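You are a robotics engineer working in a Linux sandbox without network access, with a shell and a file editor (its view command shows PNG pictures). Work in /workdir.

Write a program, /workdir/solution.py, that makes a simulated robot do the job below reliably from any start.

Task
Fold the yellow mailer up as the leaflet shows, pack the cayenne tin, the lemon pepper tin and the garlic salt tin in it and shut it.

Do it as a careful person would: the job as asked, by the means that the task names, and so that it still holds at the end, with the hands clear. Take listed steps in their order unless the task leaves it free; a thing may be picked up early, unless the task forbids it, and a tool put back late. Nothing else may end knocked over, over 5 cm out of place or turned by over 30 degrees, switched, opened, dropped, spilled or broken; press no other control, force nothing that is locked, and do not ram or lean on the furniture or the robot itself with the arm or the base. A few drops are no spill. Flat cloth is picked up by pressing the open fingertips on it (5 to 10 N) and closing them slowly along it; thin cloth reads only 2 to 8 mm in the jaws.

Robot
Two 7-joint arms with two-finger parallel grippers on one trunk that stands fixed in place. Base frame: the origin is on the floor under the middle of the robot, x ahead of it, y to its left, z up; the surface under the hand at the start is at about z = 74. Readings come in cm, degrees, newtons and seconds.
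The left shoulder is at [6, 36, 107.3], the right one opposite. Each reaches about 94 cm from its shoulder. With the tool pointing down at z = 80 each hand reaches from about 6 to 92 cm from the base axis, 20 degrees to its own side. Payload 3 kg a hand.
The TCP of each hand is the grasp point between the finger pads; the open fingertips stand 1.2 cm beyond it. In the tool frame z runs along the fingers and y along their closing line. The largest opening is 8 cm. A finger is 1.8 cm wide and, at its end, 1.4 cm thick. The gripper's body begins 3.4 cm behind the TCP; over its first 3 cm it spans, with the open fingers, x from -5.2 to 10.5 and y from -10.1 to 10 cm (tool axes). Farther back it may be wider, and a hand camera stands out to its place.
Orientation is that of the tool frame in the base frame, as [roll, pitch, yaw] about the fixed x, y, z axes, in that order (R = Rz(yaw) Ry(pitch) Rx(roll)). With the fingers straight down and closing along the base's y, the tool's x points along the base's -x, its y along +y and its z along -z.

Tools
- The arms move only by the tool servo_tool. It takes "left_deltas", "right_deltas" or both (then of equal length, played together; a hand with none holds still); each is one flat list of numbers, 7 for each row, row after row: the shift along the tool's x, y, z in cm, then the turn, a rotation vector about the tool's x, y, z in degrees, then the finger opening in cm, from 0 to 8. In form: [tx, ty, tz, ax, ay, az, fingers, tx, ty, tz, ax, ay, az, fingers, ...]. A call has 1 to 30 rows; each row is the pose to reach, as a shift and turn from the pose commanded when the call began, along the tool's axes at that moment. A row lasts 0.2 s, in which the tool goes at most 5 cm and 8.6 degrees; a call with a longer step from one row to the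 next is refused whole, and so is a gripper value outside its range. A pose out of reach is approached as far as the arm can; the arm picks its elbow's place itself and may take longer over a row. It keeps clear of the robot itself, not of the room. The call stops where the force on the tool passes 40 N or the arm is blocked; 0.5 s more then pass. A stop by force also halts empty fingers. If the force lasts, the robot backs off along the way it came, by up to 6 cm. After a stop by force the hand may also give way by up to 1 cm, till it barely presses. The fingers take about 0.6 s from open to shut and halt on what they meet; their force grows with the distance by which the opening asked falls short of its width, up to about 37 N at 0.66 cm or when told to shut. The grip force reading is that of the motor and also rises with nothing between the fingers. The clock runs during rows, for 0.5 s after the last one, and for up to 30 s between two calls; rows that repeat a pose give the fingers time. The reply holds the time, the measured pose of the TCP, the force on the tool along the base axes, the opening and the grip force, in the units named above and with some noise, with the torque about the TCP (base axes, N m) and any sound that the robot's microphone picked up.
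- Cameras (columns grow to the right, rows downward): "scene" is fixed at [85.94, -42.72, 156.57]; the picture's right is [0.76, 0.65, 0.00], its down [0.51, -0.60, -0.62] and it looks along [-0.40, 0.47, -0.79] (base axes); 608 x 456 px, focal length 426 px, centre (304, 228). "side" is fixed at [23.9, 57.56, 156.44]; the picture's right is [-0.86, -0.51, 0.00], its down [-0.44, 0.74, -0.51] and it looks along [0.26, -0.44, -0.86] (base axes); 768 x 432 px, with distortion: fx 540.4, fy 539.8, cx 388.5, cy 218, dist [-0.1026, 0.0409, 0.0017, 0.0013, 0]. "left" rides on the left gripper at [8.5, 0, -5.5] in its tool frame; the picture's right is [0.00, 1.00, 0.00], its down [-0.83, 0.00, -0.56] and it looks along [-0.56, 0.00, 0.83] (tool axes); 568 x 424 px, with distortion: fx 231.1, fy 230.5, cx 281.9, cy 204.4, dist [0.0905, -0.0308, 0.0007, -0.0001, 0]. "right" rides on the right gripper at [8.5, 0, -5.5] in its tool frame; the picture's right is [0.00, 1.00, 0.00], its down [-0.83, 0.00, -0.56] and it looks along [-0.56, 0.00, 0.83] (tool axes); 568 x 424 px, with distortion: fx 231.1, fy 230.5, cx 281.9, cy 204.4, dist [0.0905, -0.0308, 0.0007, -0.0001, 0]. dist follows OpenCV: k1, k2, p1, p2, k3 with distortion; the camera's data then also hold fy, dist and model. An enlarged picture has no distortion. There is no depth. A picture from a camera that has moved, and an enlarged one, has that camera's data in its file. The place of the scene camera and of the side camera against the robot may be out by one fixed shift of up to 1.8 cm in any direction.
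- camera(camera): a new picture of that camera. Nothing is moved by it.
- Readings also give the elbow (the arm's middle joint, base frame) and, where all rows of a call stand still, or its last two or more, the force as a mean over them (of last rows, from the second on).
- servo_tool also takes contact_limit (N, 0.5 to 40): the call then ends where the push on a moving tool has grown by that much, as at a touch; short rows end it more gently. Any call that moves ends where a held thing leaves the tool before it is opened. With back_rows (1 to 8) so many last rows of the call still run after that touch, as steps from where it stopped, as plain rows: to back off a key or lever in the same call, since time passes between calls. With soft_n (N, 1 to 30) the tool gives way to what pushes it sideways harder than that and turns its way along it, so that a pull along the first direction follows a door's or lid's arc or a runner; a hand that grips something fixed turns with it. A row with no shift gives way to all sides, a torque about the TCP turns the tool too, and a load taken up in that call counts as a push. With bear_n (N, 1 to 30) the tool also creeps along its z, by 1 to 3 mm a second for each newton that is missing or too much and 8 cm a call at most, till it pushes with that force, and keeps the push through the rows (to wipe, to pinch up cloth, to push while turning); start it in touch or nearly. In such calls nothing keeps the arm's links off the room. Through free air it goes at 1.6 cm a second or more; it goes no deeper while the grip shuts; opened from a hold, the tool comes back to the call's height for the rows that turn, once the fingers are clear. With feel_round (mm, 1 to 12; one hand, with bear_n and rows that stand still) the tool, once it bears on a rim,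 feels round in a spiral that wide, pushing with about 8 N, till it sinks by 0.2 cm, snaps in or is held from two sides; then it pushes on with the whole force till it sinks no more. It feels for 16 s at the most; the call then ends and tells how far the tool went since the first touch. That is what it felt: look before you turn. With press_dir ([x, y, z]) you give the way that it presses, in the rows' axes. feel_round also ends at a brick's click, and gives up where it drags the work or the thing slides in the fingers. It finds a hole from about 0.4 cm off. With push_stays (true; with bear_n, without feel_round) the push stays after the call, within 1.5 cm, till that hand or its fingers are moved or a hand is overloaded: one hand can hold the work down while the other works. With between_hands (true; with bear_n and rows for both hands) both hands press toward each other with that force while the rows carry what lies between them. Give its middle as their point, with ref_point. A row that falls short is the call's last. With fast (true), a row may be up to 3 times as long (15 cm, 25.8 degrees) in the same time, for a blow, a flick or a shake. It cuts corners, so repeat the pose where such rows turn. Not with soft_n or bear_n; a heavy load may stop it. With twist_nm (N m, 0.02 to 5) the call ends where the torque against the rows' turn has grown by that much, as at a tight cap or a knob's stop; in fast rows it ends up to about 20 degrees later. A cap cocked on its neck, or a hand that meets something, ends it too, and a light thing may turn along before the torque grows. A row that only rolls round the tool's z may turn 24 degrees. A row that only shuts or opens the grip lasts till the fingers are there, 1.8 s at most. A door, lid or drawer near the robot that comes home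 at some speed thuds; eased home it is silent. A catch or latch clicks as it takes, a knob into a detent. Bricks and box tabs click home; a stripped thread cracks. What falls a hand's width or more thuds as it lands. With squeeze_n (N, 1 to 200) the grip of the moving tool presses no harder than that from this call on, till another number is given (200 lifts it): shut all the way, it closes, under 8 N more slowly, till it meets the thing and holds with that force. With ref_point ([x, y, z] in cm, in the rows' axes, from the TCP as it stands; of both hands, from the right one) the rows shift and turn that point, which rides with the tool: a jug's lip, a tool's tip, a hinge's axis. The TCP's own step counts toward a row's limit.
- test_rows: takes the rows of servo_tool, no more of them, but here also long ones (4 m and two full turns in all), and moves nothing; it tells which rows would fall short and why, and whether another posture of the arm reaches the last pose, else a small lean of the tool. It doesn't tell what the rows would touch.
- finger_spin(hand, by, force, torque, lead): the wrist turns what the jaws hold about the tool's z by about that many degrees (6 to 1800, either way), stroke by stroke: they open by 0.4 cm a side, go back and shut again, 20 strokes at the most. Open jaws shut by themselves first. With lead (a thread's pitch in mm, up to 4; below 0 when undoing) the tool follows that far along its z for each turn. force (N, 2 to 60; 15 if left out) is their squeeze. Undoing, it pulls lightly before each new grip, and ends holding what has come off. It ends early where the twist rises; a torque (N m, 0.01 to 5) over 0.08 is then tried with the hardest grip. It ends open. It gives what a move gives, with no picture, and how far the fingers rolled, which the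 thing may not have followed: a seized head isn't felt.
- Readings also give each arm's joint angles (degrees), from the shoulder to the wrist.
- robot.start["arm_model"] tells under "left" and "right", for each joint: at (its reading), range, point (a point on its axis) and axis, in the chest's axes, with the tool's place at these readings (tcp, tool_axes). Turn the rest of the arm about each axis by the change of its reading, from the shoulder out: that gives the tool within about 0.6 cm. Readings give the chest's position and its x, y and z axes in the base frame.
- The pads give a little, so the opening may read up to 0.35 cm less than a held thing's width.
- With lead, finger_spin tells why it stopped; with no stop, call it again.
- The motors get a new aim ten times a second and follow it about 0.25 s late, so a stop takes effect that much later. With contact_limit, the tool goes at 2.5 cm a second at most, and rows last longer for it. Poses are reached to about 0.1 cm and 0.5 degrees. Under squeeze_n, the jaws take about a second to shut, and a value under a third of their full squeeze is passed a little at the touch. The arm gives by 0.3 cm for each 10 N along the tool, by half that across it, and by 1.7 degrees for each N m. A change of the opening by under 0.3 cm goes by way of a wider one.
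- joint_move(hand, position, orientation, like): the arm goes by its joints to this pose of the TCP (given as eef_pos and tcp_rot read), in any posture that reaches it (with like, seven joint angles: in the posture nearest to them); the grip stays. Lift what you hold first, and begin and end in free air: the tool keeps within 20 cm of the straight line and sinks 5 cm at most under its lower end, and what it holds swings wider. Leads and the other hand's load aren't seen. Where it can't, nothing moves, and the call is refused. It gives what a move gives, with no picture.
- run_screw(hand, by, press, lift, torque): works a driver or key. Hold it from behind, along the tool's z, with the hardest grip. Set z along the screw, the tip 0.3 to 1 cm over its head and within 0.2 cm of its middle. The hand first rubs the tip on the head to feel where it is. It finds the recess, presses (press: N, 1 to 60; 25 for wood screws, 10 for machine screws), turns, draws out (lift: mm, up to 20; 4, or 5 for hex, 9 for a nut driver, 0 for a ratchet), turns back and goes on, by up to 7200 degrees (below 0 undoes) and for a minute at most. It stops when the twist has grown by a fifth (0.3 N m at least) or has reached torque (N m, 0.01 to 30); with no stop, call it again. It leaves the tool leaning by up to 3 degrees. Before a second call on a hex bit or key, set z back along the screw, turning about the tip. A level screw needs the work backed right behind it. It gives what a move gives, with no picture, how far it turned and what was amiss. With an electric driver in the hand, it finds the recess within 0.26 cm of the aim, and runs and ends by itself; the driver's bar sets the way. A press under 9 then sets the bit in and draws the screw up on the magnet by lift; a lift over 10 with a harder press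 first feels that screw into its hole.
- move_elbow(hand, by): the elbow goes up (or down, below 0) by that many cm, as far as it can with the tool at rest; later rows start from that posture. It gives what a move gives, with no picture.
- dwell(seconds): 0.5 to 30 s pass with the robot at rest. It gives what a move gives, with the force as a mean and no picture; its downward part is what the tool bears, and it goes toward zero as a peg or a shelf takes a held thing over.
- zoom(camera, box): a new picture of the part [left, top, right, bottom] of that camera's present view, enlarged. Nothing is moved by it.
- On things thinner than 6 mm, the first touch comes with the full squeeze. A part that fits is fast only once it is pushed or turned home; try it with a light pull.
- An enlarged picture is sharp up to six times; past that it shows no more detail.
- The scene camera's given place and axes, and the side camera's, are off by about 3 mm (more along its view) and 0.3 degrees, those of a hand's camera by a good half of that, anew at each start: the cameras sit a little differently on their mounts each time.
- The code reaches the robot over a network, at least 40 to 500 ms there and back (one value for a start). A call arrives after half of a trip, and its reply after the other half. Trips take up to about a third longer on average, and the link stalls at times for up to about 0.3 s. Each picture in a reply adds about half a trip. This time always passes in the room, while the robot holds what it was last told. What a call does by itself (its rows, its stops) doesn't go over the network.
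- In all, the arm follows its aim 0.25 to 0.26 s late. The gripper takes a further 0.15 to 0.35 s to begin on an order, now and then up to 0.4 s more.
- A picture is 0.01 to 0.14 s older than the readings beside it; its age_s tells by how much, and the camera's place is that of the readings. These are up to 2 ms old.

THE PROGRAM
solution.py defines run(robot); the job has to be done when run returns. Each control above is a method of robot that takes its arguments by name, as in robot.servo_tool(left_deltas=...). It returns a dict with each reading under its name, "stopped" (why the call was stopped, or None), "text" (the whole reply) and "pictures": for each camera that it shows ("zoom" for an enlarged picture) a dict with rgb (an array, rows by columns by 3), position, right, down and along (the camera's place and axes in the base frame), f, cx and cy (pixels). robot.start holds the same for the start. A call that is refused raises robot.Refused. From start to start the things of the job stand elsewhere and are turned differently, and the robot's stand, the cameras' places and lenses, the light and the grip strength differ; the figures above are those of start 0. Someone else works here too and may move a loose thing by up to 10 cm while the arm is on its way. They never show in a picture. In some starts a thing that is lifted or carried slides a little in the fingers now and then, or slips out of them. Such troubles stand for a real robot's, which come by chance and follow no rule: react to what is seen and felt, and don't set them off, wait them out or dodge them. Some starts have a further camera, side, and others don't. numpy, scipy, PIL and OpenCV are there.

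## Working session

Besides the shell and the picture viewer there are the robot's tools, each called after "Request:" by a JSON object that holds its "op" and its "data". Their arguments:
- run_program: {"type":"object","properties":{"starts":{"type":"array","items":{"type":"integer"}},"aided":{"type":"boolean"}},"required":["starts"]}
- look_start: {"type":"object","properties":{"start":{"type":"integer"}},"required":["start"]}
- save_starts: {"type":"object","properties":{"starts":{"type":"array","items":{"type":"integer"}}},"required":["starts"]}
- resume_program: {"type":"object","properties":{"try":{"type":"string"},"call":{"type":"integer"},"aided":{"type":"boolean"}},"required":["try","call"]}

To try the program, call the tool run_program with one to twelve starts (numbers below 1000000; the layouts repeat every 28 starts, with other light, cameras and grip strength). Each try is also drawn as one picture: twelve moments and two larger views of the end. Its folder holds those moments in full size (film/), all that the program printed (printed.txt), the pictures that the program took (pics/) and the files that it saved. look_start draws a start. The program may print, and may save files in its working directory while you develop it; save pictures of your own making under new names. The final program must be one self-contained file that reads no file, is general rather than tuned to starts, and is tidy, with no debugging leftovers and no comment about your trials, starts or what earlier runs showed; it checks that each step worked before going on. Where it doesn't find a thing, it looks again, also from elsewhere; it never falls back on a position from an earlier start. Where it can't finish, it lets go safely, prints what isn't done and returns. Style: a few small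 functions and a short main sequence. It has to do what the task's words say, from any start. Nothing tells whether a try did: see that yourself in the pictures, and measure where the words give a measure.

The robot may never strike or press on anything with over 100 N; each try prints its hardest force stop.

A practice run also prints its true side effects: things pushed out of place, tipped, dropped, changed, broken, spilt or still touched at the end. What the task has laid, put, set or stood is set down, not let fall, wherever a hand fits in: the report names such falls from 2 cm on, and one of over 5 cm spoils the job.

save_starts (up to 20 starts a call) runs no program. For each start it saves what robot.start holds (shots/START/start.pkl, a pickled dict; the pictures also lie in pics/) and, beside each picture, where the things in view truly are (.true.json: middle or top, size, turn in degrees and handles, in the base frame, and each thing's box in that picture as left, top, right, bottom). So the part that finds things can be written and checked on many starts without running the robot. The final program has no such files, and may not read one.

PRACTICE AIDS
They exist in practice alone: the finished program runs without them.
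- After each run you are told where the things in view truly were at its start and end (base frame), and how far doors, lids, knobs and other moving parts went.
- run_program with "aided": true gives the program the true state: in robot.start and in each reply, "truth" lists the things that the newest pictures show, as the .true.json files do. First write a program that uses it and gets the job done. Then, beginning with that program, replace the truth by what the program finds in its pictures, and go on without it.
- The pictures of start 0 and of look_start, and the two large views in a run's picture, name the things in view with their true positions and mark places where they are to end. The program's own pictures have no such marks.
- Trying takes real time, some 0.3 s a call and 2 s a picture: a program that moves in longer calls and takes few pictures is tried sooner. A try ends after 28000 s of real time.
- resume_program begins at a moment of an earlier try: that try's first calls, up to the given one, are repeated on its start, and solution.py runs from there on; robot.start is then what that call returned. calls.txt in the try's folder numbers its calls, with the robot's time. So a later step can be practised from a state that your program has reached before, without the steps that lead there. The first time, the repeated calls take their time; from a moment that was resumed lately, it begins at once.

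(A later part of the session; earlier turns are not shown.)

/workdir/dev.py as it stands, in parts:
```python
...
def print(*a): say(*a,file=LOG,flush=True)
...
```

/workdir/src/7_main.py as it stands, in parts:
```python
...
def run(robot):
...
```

View /workdir/runs/100_start123/film.png

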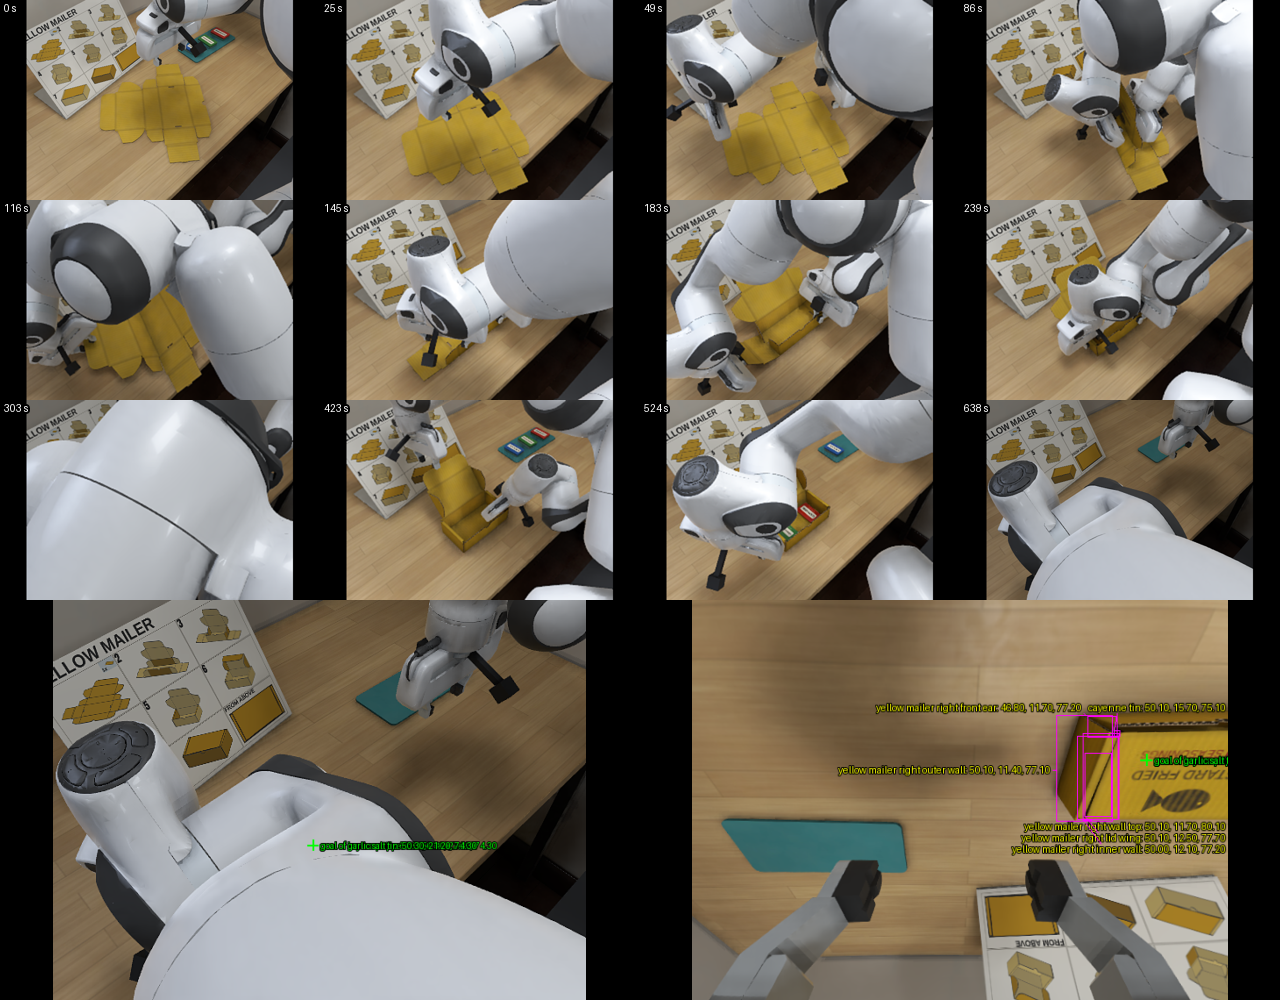

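```bash
cd /workdir; cat mont.py; python3 - <<'E'
import glob,os,subprocess
fs=[]
for d in sorted(glob.glob('runs/100_start*')):
    r=sorted(glob.glob(d+'/pics/*_right.png'))
    l=sorted(glob.glob(d+'/pics/*_left.png'))
    print(d, [os.path.basename(x) for x in r[-4:]], [os.path.basename(x) for x in l[-6:]])
E
cat src/7_main.py
```

```text
import sys
from PIL import Image, ImageDraw
out=sys.argv[1]; cols=int(sys.argv[2]); sc=float(sys.argv[3]); fs=sys.argv[4:]
ims=[Image.open(f).convert('RGB') for f in fs]
w=int(max(i.size[0] for i in ims)*sc); h=int(max(i.size[1] for i in ims)*sc)
rows=(len(ims)+cols-1)//cols
im=Image.new('RGB',(w*cols,h*rows))
for j,i in enumerate(ims):
    i=i.resize((int(i.size[0]*sc),int(i.size[1]*sc)),Image.LANCZOS)
    ImageDraw.Draw(i).text((3,3),fs[j].split('/')[-1],fill=(255,0,255))
    im.paste(i,((j%cols)*w,(j//cols)*h))
im.save(out,quality=90)
runs/100_start114 ['294_right.png', '297_right.png', '306_right.png', '313_right.png'] ['315_left.png', '323_left.png', '327_left.png', '331_left.png', '362_left.png', '363_left.png']
runs/100_start117 ['351_right.png', '353_right.png', '361_right.png', '368_right.png'] ['370_left.png', '379_left.png', '383_left.png', '387_left.png', '418_left.png', '419_left.png']
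runs/100_start119 ['319_right.png', '322_right.png', '331_right.png', '341_right.png'] ['343_left.png', '350_left.png', '353_left.png', '358_left.png', '387_left.png', '388_left.png']
runs/100_start120 ['327_right.png', '329_right.png', '338_right.png', '346_right.png'] ['348_left.png', '356_left.png', '360_left.png', '364_left.png', '395_left.png', '396_left.png']
runs/100_start121 ['302_right.png', '304_right.png', '313_right.png', '320_right.png'] ['322_left.png', '329_left.png', '332_left.png', '337_left.png', '366_left.png', '367_left.png']
runs/100_start123 ['324_right.png', '327_right.png', '336_right.png', '343_right.png'] ['345_left.png', '353_left.png', '357_left.png', '362_left.png', '391_left.png', '392_left.png']
runs/100_start126 ['288_right.png', '291_right.png', '300_right.png', '308_right.png'] ['310_left.png', '317_left.png', '320_left.png', '324_left.png', '354_left.png', '355_left.png']
runs/100_start128 ['303_right.png', '305_right.png', '314_right.png', '322_right.png'] ['324_left.png', '331_left.png', '335_left.png', '339_left.png', '369_left.png', '370_left.png']
runs/100_start132 ['304_right.png', '307_right.png', '316_right.png', '323_right.png'] ['325_left.png', '333_left.png', '336_left.png', '340_left.png', '371_left.png', '372_left.png']
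runs/100_start133 ['290_right.png', '293_right.png', '302_right.png', '310_right.png'] ['312_left.png', '319_left.png', '322_left.png', '326_left.png', '356_left.png', '357_left.png']
runs/100_start135 ['307_right.png', '310_right.png', '319_right.png', '327_right.png'] ['329_left.png', '336_left.png', '339_left.png', '343_left.png', '373_left.png', '374_left.png']
runs/100_start136 ['289_right.png', '291_right.png', '299_right.png', '307_right.png'] ['309_left.png', '316_left.png', '320_left.png', '324_left.png', '354_left.png', '355_left.png']
# ---------------------------------------------------------------- the job

TINS = (('cayenne', 'red', RIGHT), ('lemon pepper', 'green', LEFT), ('garlic salt', 'blue', 0))


def stand_clear(rig):
    """Set down a tin that is still held, open both hands and lift them straight up."""
    for arm in rig.arms.values():
        try:
            if arm.width > arm.aim[2] + 4:
                arm.go(to((*arm.tip[:2], 0.8)), step=0.5, contact_limit=5)
            arm.grip(min(arm.width + 2.5, 8), squeeze_n=200)
            arm.go(to((*arm.tip[:2], max(arm.tip[2], 25))), step=2)
        except (Failed, rig.robot.Refused) as error:
            print(f'The {arm.name} hand could not be drawn back: {error}.')


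def run(robot):
    rig = Rig(robot)
    undone = ['fold the mailer'] + [f'pack the {name} tin' for name, _, _ in TINS] + ['shut the lid']
    try:
        site = Site(rig)
        fold_mailer(rig, site)
        undone.pop(0)
        for tin in TINS:
            pack_tin(rig, site, *tin)
            undone.pop(0)
        shut_lid(rig, site)
        print('The mailer is folded, packed and shut.')
    except (Failed, robot.Refused) as error:
        print(f'Stopped: {error}. Not done: {", ".join(undone)}.')
        stand_clear(rig)
```

```bash
cd /workdir; python3 - <<'E'
import glob,os,subprocess
a=[];b=[]
for d in sorted(glob.glob('runs/100_start*')):
    r=sorted(glob.glob(d+'/pics/*_right.png'))
    l=sorted(glob.glob(d+'/pics/*_left.png'))
    a.append(r[-1]); b.append(l[-1])
subprocess.run(['python3','mont.py','/tmp/inbox.jpg','4','0.7']+a)
subprocess.run(['python3','mont.py','/tmp/end.jpg','4','0.7']+b)
from PIL import Image
Image.open('/tmp/inbox.jpg').save('/tmp/inbox.png'); Image.open('/tmp/end.jpg').save('/tmp/end.png')
E
```

```text
(no output)
```

View /tmp/inbox.png

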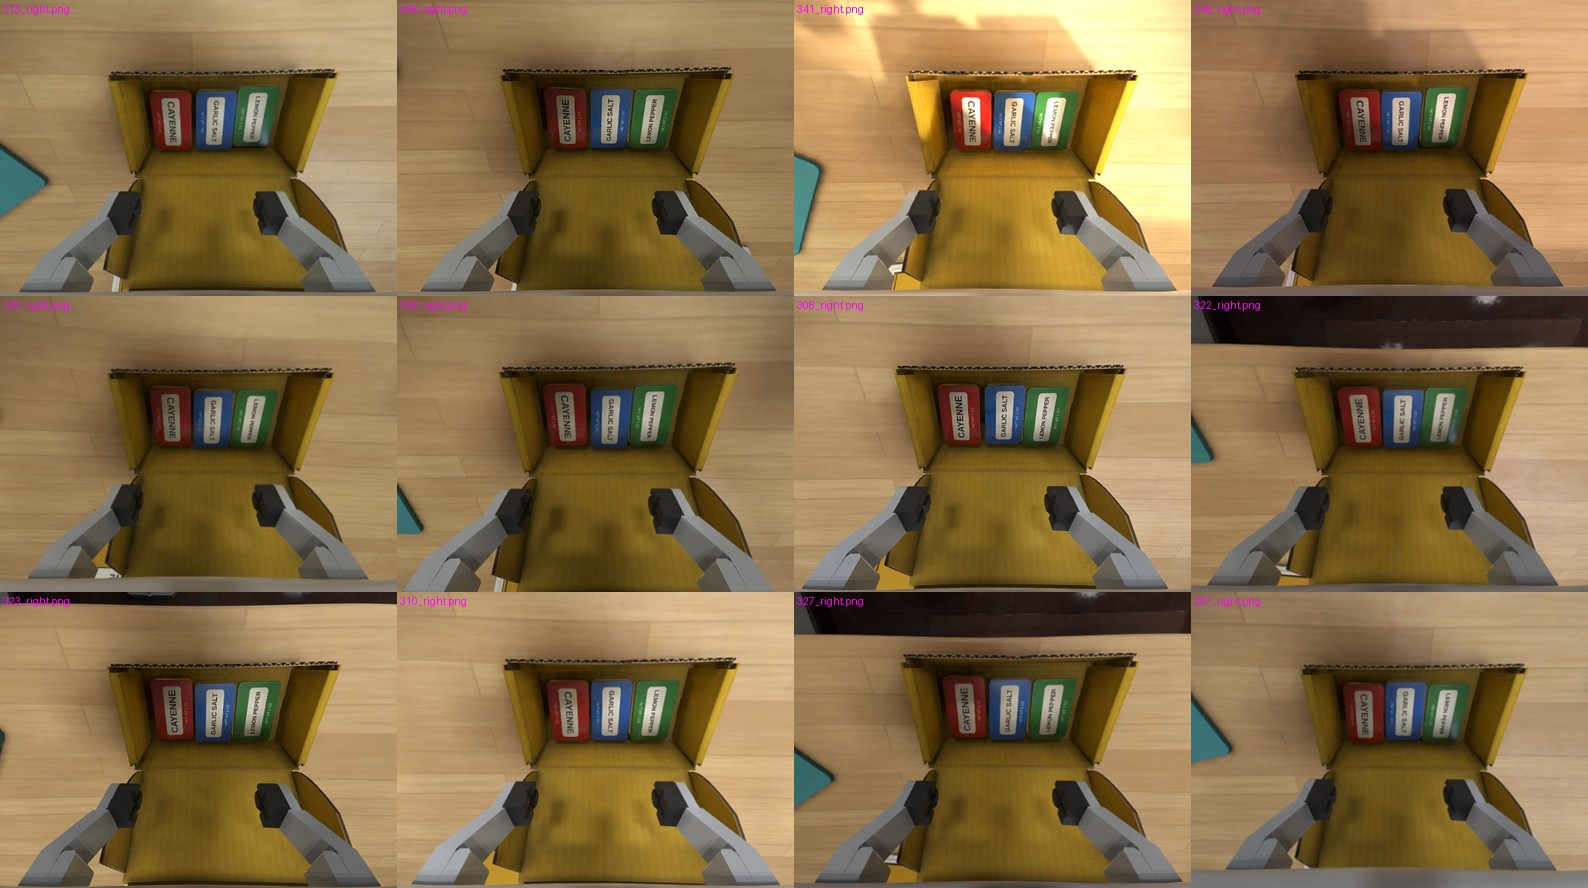

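View /tmp/end.png

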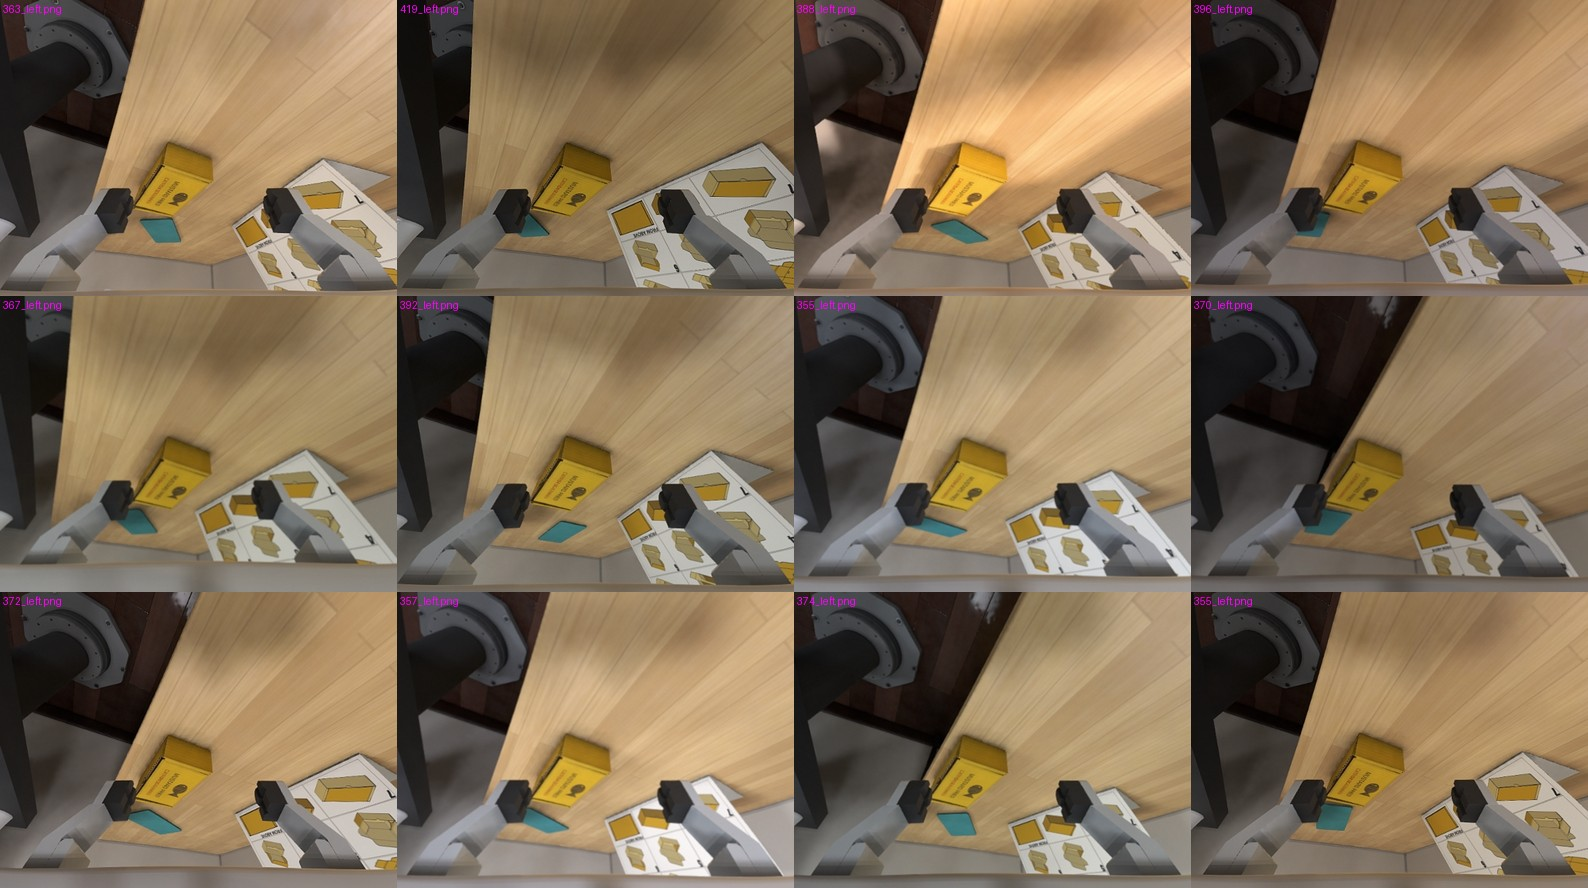

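```bash
cd /workdir; sed -n 1,430p solution.py
```

```text
"""Fold the yellow mailer, pack the three tins in it and shut it.

Lengths are in cm and angles in degrees. Most places are given in the mailer's own frame: the
origin is on the table under the middle of its floor, u runs to its right, v towards its lid.
"""
import re

import cv2
import numpy as np
from scipy.optimize import least_squares
from scipy.spatial.transform import Rotation

X, Y, Z = np.eye(3)
LEFT, RIGHT = -1, 1
NAME = {LEFT: 'left', RIGHT: 'right'}
SHOULDER = {LEFT: np.array([6, 36, 107.3]), RIGHT: np.array([6, -36, 107.3])}
TABLE = 74.0
TIP = 1.2
ROOM = (0, 0, 0)
DOWN = np.diag([1.0, -1.0, -1.0])
BACK_CREASE = np.array([0, 5.15, 0.14])


class Failed(Exception):
    """A step did not work."""


# ---------------------------------------------------------------- geometry

def vec(*parts):
    return np.array(parts, float)


def cos(angle):
    return np.cos(np.radians(angle))


def sin(angle):
    return np.sin(np.radians(angle))


def wrap(angle):
    return (angle + 180) % 360 - 180


def heading(direction):
    return np.degrees(np.arctan2(direction[1], direction[0]))


def ray(outward, elevation):
    """The level direction `outward`, raised by `elevation`."""
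    return cos(elevation) * outward + sin(elevation) * Z


def turned(axis, angle):
    return Rotation.from_rotvec(np.radians(angle) * axis).as_matrix()


def tilted(axes, toward, angle):
    return turned(vec(-sin(toward), cos(toward), 0), angle) @ axes


def hand(camera, lean=0):
    """Tool axes with the fingers down and the camera at that heading, leaning to the camera."""
    return tilted(turned(Z, camera) @ DOWN, camera, lean)


def twist_and_swing(axes):
    """Split tool axes into the camera's heading and the lean as a rotation vector."""
    axis = np.cross(-Z, axes[:, 2])
    size = np.linalg.norm(axis)
    swing = axis * np.arctan2(size, -axes[2, 2]) / max(size, 1e-9)
    return heading(Rotation.from_rotvec(-swing).apply(axes[:, 0])), swing


def placed(pose, points):
    """Points of a thing that stands on the table at pose (x, y, yaw), in the base frame."""
    return np.asarray(points, float) @ turned(Z, pose[2]).T + [pose[0], pose[1], TABLE]


def seen_from(pose, points):
    return (np.asarray(points, float) - [pose[0], pose[1], TABLE]) @ turned(Z, pose[2])


def grid(xs, ys, height):
    x, y = np.meshgrid(np.arange(*xs, 0.5), np.arange(*ys, 0.5))
    return np.stack([x, y, 0 * x + height], -1)


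def apart(pose, other):
    """About how far the mailer's walls move from one pose to the other."""
    return np.hypot(*(pose - other)[:2]) + abs(wrap(pose[2] - other[2])) / 5


def corner(axes, normal):
    """From the shut fingertips' corner that meets a face with this normal to their middle."""
    return sum(np.clip(4 * axes[:, i] @ normal, -1, 1) * half * axes[:, i]
               for i, half in ((0, 0.9), (1, 1.4)))


# ---------------------------------------------------------------- arms

def to(tip=None, axes=None, opening=None):
    """A waypoint for the middle of the fingertips; what is left out stays as it is."""
    return tip, axes, opening


class Arm:
    """One arm. `aim` is its commanded (fingertips, tool axes, opening) in the base frame."""

    def __init__(self, rig, side):
        self.rig, self.side, self.name = rig, side, NAME[side]
        self.fix = np.zeros(6)
        self.push = None
        self.aim = (*self.measured(), float(np.clip(self.width, 0, 8)))
        self.doubt = 0.2

    def read(self, what):
        return np.array(self.rig.reply[f'{self.name}_{what}'], float)

    def measured(self):
        axes = Rotation.from_euler('xyz', self.read('tcp_rot'), degrees=True).as_matrix()
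        return self.read('eef_pos') + TIP * axes[:, 2], axes

    @property
    def width(self):
        return float(self.read('grip_width'))

    @property
    def tip(self):
        return seen_from(self.rig.pose, self.measured()[0])

    @property
    def force(self):
        return self.read('force') @ turned(Z, self.rig.pose[2])

    @property
    def aimed(self):
        """The commanded fingertips and axes in the mailer's frame."""
        return seen_from(self.rig.pose, self.aim[0]), turned(Z, -self.rig.pose[2]) @ self.aim[1]

    def resync(self, doubt, loaded=False):
        """Take the aim from the readings; under a load the arm has given way from it."""
        tip, axes = self.measured()
        give = axes @ (self.read('force') @ axes * [0.015, 0.015, 0.03])
        self.aim, self.doubt = (tip - loaded * give, axes, self.aim[2]), doubt

    def settle(self, scatter):
        """In free air, blend the readings into the aim, as far as their scatter and its doubt allow."""
        tip, axes = self.measured()
        if np.linalg.norm(self.read('force')) < 1.5 and tip[2] > TABLE + 0.8:
            share = self.doubt / (self.doubt + scatter)
            self.doubt *= 1 - share
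            error = Rotation.from_matrix(axes @ self.aim[1].T).as_rotvec()
            self.aim = (self.aim[0] + share * (tip - self.aim[0]),
                        Rotation.from_rotvec(share * error).as_matrix() @ self.aim[1], self.aim[2])

    def in_room(self, path, frame):
        goals = [self.aim]
        for tip, axes, opening in path:
            goals.append((goals[-1][0] if tip is None else placed(frame, tip),
                          goals[-1][1] if axes is None else turned(Z, frame[2]) @ axes,
                          goals[-1][2] if opening is None else opening))
        return goals[1:]

    def twist_by(self, start, end, tip):
        """The turn from one camera heading to another that keeps the wrist off its stops."""
        change = wrap(end - start)
        if abs(change) < 50:
            return change
        now, axes = self.measured()
        ahead = (wrap(start - twist_and_swing(axes)[0])
                 - heading(tip - SHOULDER[self.side]) + heading(now - SHOULDER[self.side]))
        wrist = self.read('joint angles')[6]
        return min((change, change - 360, change + 360),
                   key=lambda turn: abs(wrist - self.side * (ahead + turn) + 45))

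    def leg(self, start, goal, step, turn):
        """How many rows it takes from `start` to `goal`, and the aim at each share of the way."""
        (twist, swing), (end_twist, end_swing) = twist_and_swing(start[1]), twist_and_swing(goal[1])
        shift, change, lean = goal[0] - start[0], self.twist_by(twist, end_twist, goal[0]), end_swing - swing
        rows = max(np.linalg.norm(shift) / step, (np.degrees(np.linalg.norm(lean)) + abs(change)) / turn)
        return rows, lambda share: (
            start[0] + share * shift,
            Rotation.from_rotvec(swing + share * lean).as_matrix() @ hand(twist + share * change), goal[2])

    def deltas(self, rows):
        tip, axes, _ = self.aim
        return [float(number) for row_tip, row_axes, opening in rows for number in (
            *(row_tip - TIP * row_axes[:, 2] - tip + TIP * axes[:, 2]) @ axes,
            *Rotation.from_matrix(axes.T @ row_axes).as_rotvec(degrees=True), opening)]

    def go(self, *path, **options):
        return self.rig.move({self: path}, **options)

    def shift(self, by, **options):
        return self.go(to(self.aimed[0] + by), **options)

    def back_out(self, distance, **options):
        self.shift(-distance * self.aimed[1][:, 2], step=2, **options)

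    def grip(self, opening, **options):
        self.go(to(opening=opening), hold=4, **options)
        return self.width

    def press(self, newtons):
        """Press straight down, and keep on pressing while the other hand works."""
        for _ in range(4):
            if self.go(to(), hold=7, bear_n=newtons, push_stays=True, press_dir=(-self.aim[1][2]).tolist()):
                self.push = newtons
                return
        raise Failed(f'the {self.name} hand could not hold the mailer down')

    def mind_elbow(self):
        """Draw the elbow up and in if it has swung out to the side, where a wall may be."""
        tip, axes = self.measured()
        wrist, elbow = tip - 22 * axes[:, 2] - SHOULDER[self.side], self.read('elbow') - SHOULDER[self.side]
        outward = self.side * sin(heading(wrist) - heading(elbow)) * np.hypot(*elbow[:2])
        if outward > 4 and self.side * elbow[1] < 10:
            self.rig.reply = self.rig.robot.move_elbow(hand=self.name, by=15)

    def stand_square(self, tip):
        """Go by the joints to this place over the table, fingers down, with the arm untwisted."""
        place = placed(ROOM, tip) + TIP * Z
        toward = float(heading(place - SHOULDER[self.side]))
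        for _ in range(2):
            try:
                self.rig.reply = self.rig.robot.joint_move(
                    hand=self.name, position=place.tolist(), orientation=[180, 0, 180],
                    like=[toward, -15, 0, 145, 0, 55, toward])
                return self.resync(2)
            except self.rig.robot.Refused:
                self.go(to(tip, hand(180)), frame=ROOM)
                self.rig.reply = self.rig.robot.move_elbow(hand=self.name, by=15)

    def view(self, colour='yellow'):
        """A new picture from this hand, with its own fingers blanked out."""
        tip, axes = self.measured()
        finger = np.array([(x, self.width / 2 + y, z) for x in (-1.2, 1.1)
                           for y, z in ((-0.1, 0.1), (1.6, 0.1), (0, -5.5), (3.5, -5.5))])
        picture = self.rig.robot.camera(camera=self.name)['pictures'][self.name]
        return View(picture, self.fix, colour, [tip + finger * [1, side, 1] @ axes.T for side in NAME])


class Rig:
    """Both arms, the last readings, and the mailer's pose (x, y, yaw) as last seen."""

    def __init__(self, robot):
        self.robot, self.reply, self.pose = robot, robot.start, vec(*ROOM)
        self.clicks = 0
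        self.arms = {side: Arm(self, side) for side in NAME}
        self.left, self.right = self.arms.values()

    def dwell(self, seconds):
        self.reply = self.robot.dwell(seconds=seconds)

    def move(self, paths, step=4.0, turn=8.0, hold=0, frame=None, carrying=False, **options):
        """Play the arms' paths together, at most `step` cm and `turn` degrees to a row.

        Returns False if a touch or jolt ended a move by feel, or if a carried thing was lost.
        """
        frame = self.pose if frame is None else frame
        goals = {arm: arm.in_room(list(path) + [to()] * hold, frame) for arm, path in paths.items()}
        for arm in paths:
            arm.push = None
        for _ in range(5):
            rows = rows_through(goals, step, turn)
            stop, played = self.play(rows, step, options)
            if not stop:
                return True
            lost, overloaded = 'held thing left' in stop, 'passed its limit' in stop
            holders = [arm for arm in self.arms.values() if arm.push and overloaded]
            jolted = any(f'({arm.name} hand)' in self.reply['text'] for arm in holders)
            for arm in holders:
                arm.press(arm.push)
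            feeling = 'bear_n' in options or 'contact_limit' in options
            if 'as much as was asked' in stop or lost and carrying or feeling and (lost or overloaded):
                return False
            if not lost and not jolted:
                break
            goals = {arm: rows[arm][played:] for arm in rows}
        raise Failed(f'a move was stopped: {stop}')

    def play(self, rows, step, options):
        """Send the rows; the right arm's long ones go a few at a time, with an eye on its elbow.

        Returns why they were stopped, if they were, and how many were played.
        """
        wary = self.right in rows and step >= 4 and 'bear_n' not in options
        count, size = len(next(iter(rows.values()))), 6 if wary else 30
        for first in range(0, count, size):
            if wary:
                self.right.mind_elbow()
            batch = {arm: rows[arm][first:first + size] for arm in rows}
            self.reply = self.robot.servo_tool(
                **{f'{arm.name}_deltas': arm.deltas(batch[arm]) for arm in batch}, **options)
            text = self.reply['text']
            self.clicks += 'click' in text
            for arm in batch:
                arm.aim = batch[arm][-1]
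            short = max(map(float, re.findall(r'short by ([\d.]+) cm', text)), default=0)
            if self.reply['stopped'] or short > 0.8:
                for arm in self.arms.values():
                    arm.resync(0.5)
                row = re.search(r'stopped in row (\d+)', text)
                return self.reply['stopped'] or 'out of reach', first + max(int(row[1]) - 2 if row else 0, 0)
            for arm in batch:
                if 'bear_n' in options or 'short by' in text:
                    arm.resync(5, loaded='push_stays' not in options)
                else:
                    arm.settle(1 + step)
        return None, count


def rows_through(goals, step, turn):
    """Rows for each arm that lead through its goals, with the arms in step."""
    rows = {arm: [arm.aim] for arm in goals}
    for together in zip(*goals.values()):
        legs = {arm: arm.leg(rows[arm][-1], goal, step, turn) for arm, goal in zip(goals, together)}
        count = max(1, *(int(np.ceil(needed - 1e-6)) for needed, _ in legs.values()))
        for arm, (_, aim_at) in legs.items():
            rows[arm] += [aim_at((i + 1) / count) for i in range(count)]
    return {arm: rows[arm][1:] for arm in rows}


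# ---------------------------------------------------------------- pictures

COLOURS = {
    'yellow': lambda r, g, b: 0.53 * np.minimum(g, r) - b,
    'red': lambda r, g, b: 0.6 * r - np.maximum(g, b),
    'green': lambda r, g, b: 0.84 * g - np.maximum(r, b),
    'blue': lambda r, g, b: 0.8 * b - np.maximum(r, g),
    'teal': lambda r, g, b: 0.8 * np.minimum(g, b) - r,
    'pale': lambda r, g, b: b - 0.8 * np.maximum(r, g),
    'wood': lambda r, g, b: np.minimum(0.88 * g - b, g - 0.68 * r) - 3,
}


class View:
    """One picture, looked at for one colour; `fix` corrects how the camera sits on its mount."""

    def __init__(self, picture, fix, colour, hidden=()):
        self.picture, self.fix, self.hidden = picture, fix, hidden
        channels = cv2.split(cv2.GaussianBlur(picture['rgb'].astype(np.float32), (0, 0), 0.8) + 4)
        self.contrast = COLOURS[colour](*channels)
        self.likeness = np.clip(10 * self.contrast / np.max(channels, 0), -1, 1)
        for corners in hidden:
            cv2.fillConvexPoly(self.likeness, cv2.convexHull(self.pixels(corners).astype(np.int32)), 0)

    def for_colour(self, colour):
        return View(self.picture, self.fix, colour, self.hidden)

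    def camera(self):
        axes = np.array([self.picture[name] for name in ('right', 'down', 'along')]).T
        return (self.picture['position'] + axes @ self.fix[:3],
                axes @ Rotation.from_rotvec(self.fix[3:], degrees=True).as_matrix())

    def pixels(self, points):
        place, axes = self.camera()
        x, y, depth = np.moveaxis((points - place) @ axes, -1, 0)
        x, y = (np.clip(c / np.maximum(depth, 0.1), -2, 2) for c in (x, y))
        k1, k2, p1, p2, k3 = self.picture.get('dist', np.zeros(5))
        r2 = x * x + y * y
        gain = 1 + np.polyval([k3, k2, k1, 0], np.minimum(r2, 2.5))
        x, y = (x * gain + 2 * p1 * x * y + p2 * (r2 + 2 * x * x),
                y * gain + 2 * p2 * x * y + p1 * (r2 + 2 * y * y))
        c = self.picture
        return np.stack([c['cx'] + c['f'] * x, c['cy'] + c.get('fy', c['f']) * y], -1) - 0.5

    def at(self, points):
        """How like the colour the picture is at a table of points, from -1 to 1."""
        return sample(self.likeness, self.pixels(points))


def sample(image, pixels):
    """The image's values at a table of pixel places; zero outside it."""
    return cv2.remap(image, pixels.astype(np.float32), None, cv2.INTER_LINEAR)


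def edges(*lines):
    """Samples (point, direction, way inward) along lines given as (from, to, way inward)."""
    rows = []
    for start, end, inward in lines:
        start, end, inward = vec(*start), vec(*end), vec(*inward)
        length = np.linalg.norm(end - start)
        count = int(length / 0.5)
        rows += [(start + (end - start) * (i + 0.5) / count, (end - start) / length,
                  inward / np.linalg.norm(inward)) for i in range(count)]
    return np.array(rows)


def flat_edges(*corners, height=0.14):
    """Level edges through corners that are given anticlockwise."""
    return edges(*[((*a, height), (*b, height), (a[1] - b[1], b[0] - a[0], 0))
                   for a, b in zip(corners, corners[1:])])


def on_side(side, samples):
    return samples * [side, 1, 1]


def both_sides(*samples):
    return np.concatenate([on_side(side, s) for side in NAME for s in samples])


def search(view, model, guess, reach, turn, spacing):
    """The pose on a grid round `guess` at which the model's edges best frame the colour."""
    points, _, inward = np.moveaxis(model[::max(1, len(model) // 120)], 1, 0)
    steps = np.arange(-reach, reach + 0.01, spacing)
    shifts = np.stack(np.meshgrid(steps, steps, [0]), -1).reshape(-1, 1, 3)
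    best = (-np.inf, guess)
    for yaw in guess[2] + np.arange(-turn, turn + 0.01, 4 * spacing):
        inner, outer = (view.at(placed((*guess[:2], yaw), points + way * inward) + shifts)
                        for way in (spacing + 0.2, -spacing - 0.2))
        score = (inner - outer).mean(1)
        k = score.argmax()
        if score[k] > best[0]:
            best = (score[k], vec(*guess[:2] + shifts[k, 0, :2], yaw))
    return best[1]


def match(view, model, pose, reach):
    """Find the colour's rim near each model sample: (points, pixels, pixel normals per cm)."""
    points, along, inward = np.moveaxis(model, 1, 0)
    at, ahead, inner = (view.pixels(placed(pose, points + 0.1 * way)) for way in (0, along, inward))
    normal = (ahead - at) @ [[0, 1], [-1, 0]]
    normal /= np.linalg.norm(normal, axis=1, keepdims=True) + 1e-9
    normal *= np.sign(((at - inner) * normal).sum(1, keepdims=True))
    scale = view.picture['f'] / np.linalg.norm(placed(pose, points) - view.camera()[0], axis=1)
    steps = np.arange(-24, 24.01, 0.25)
```

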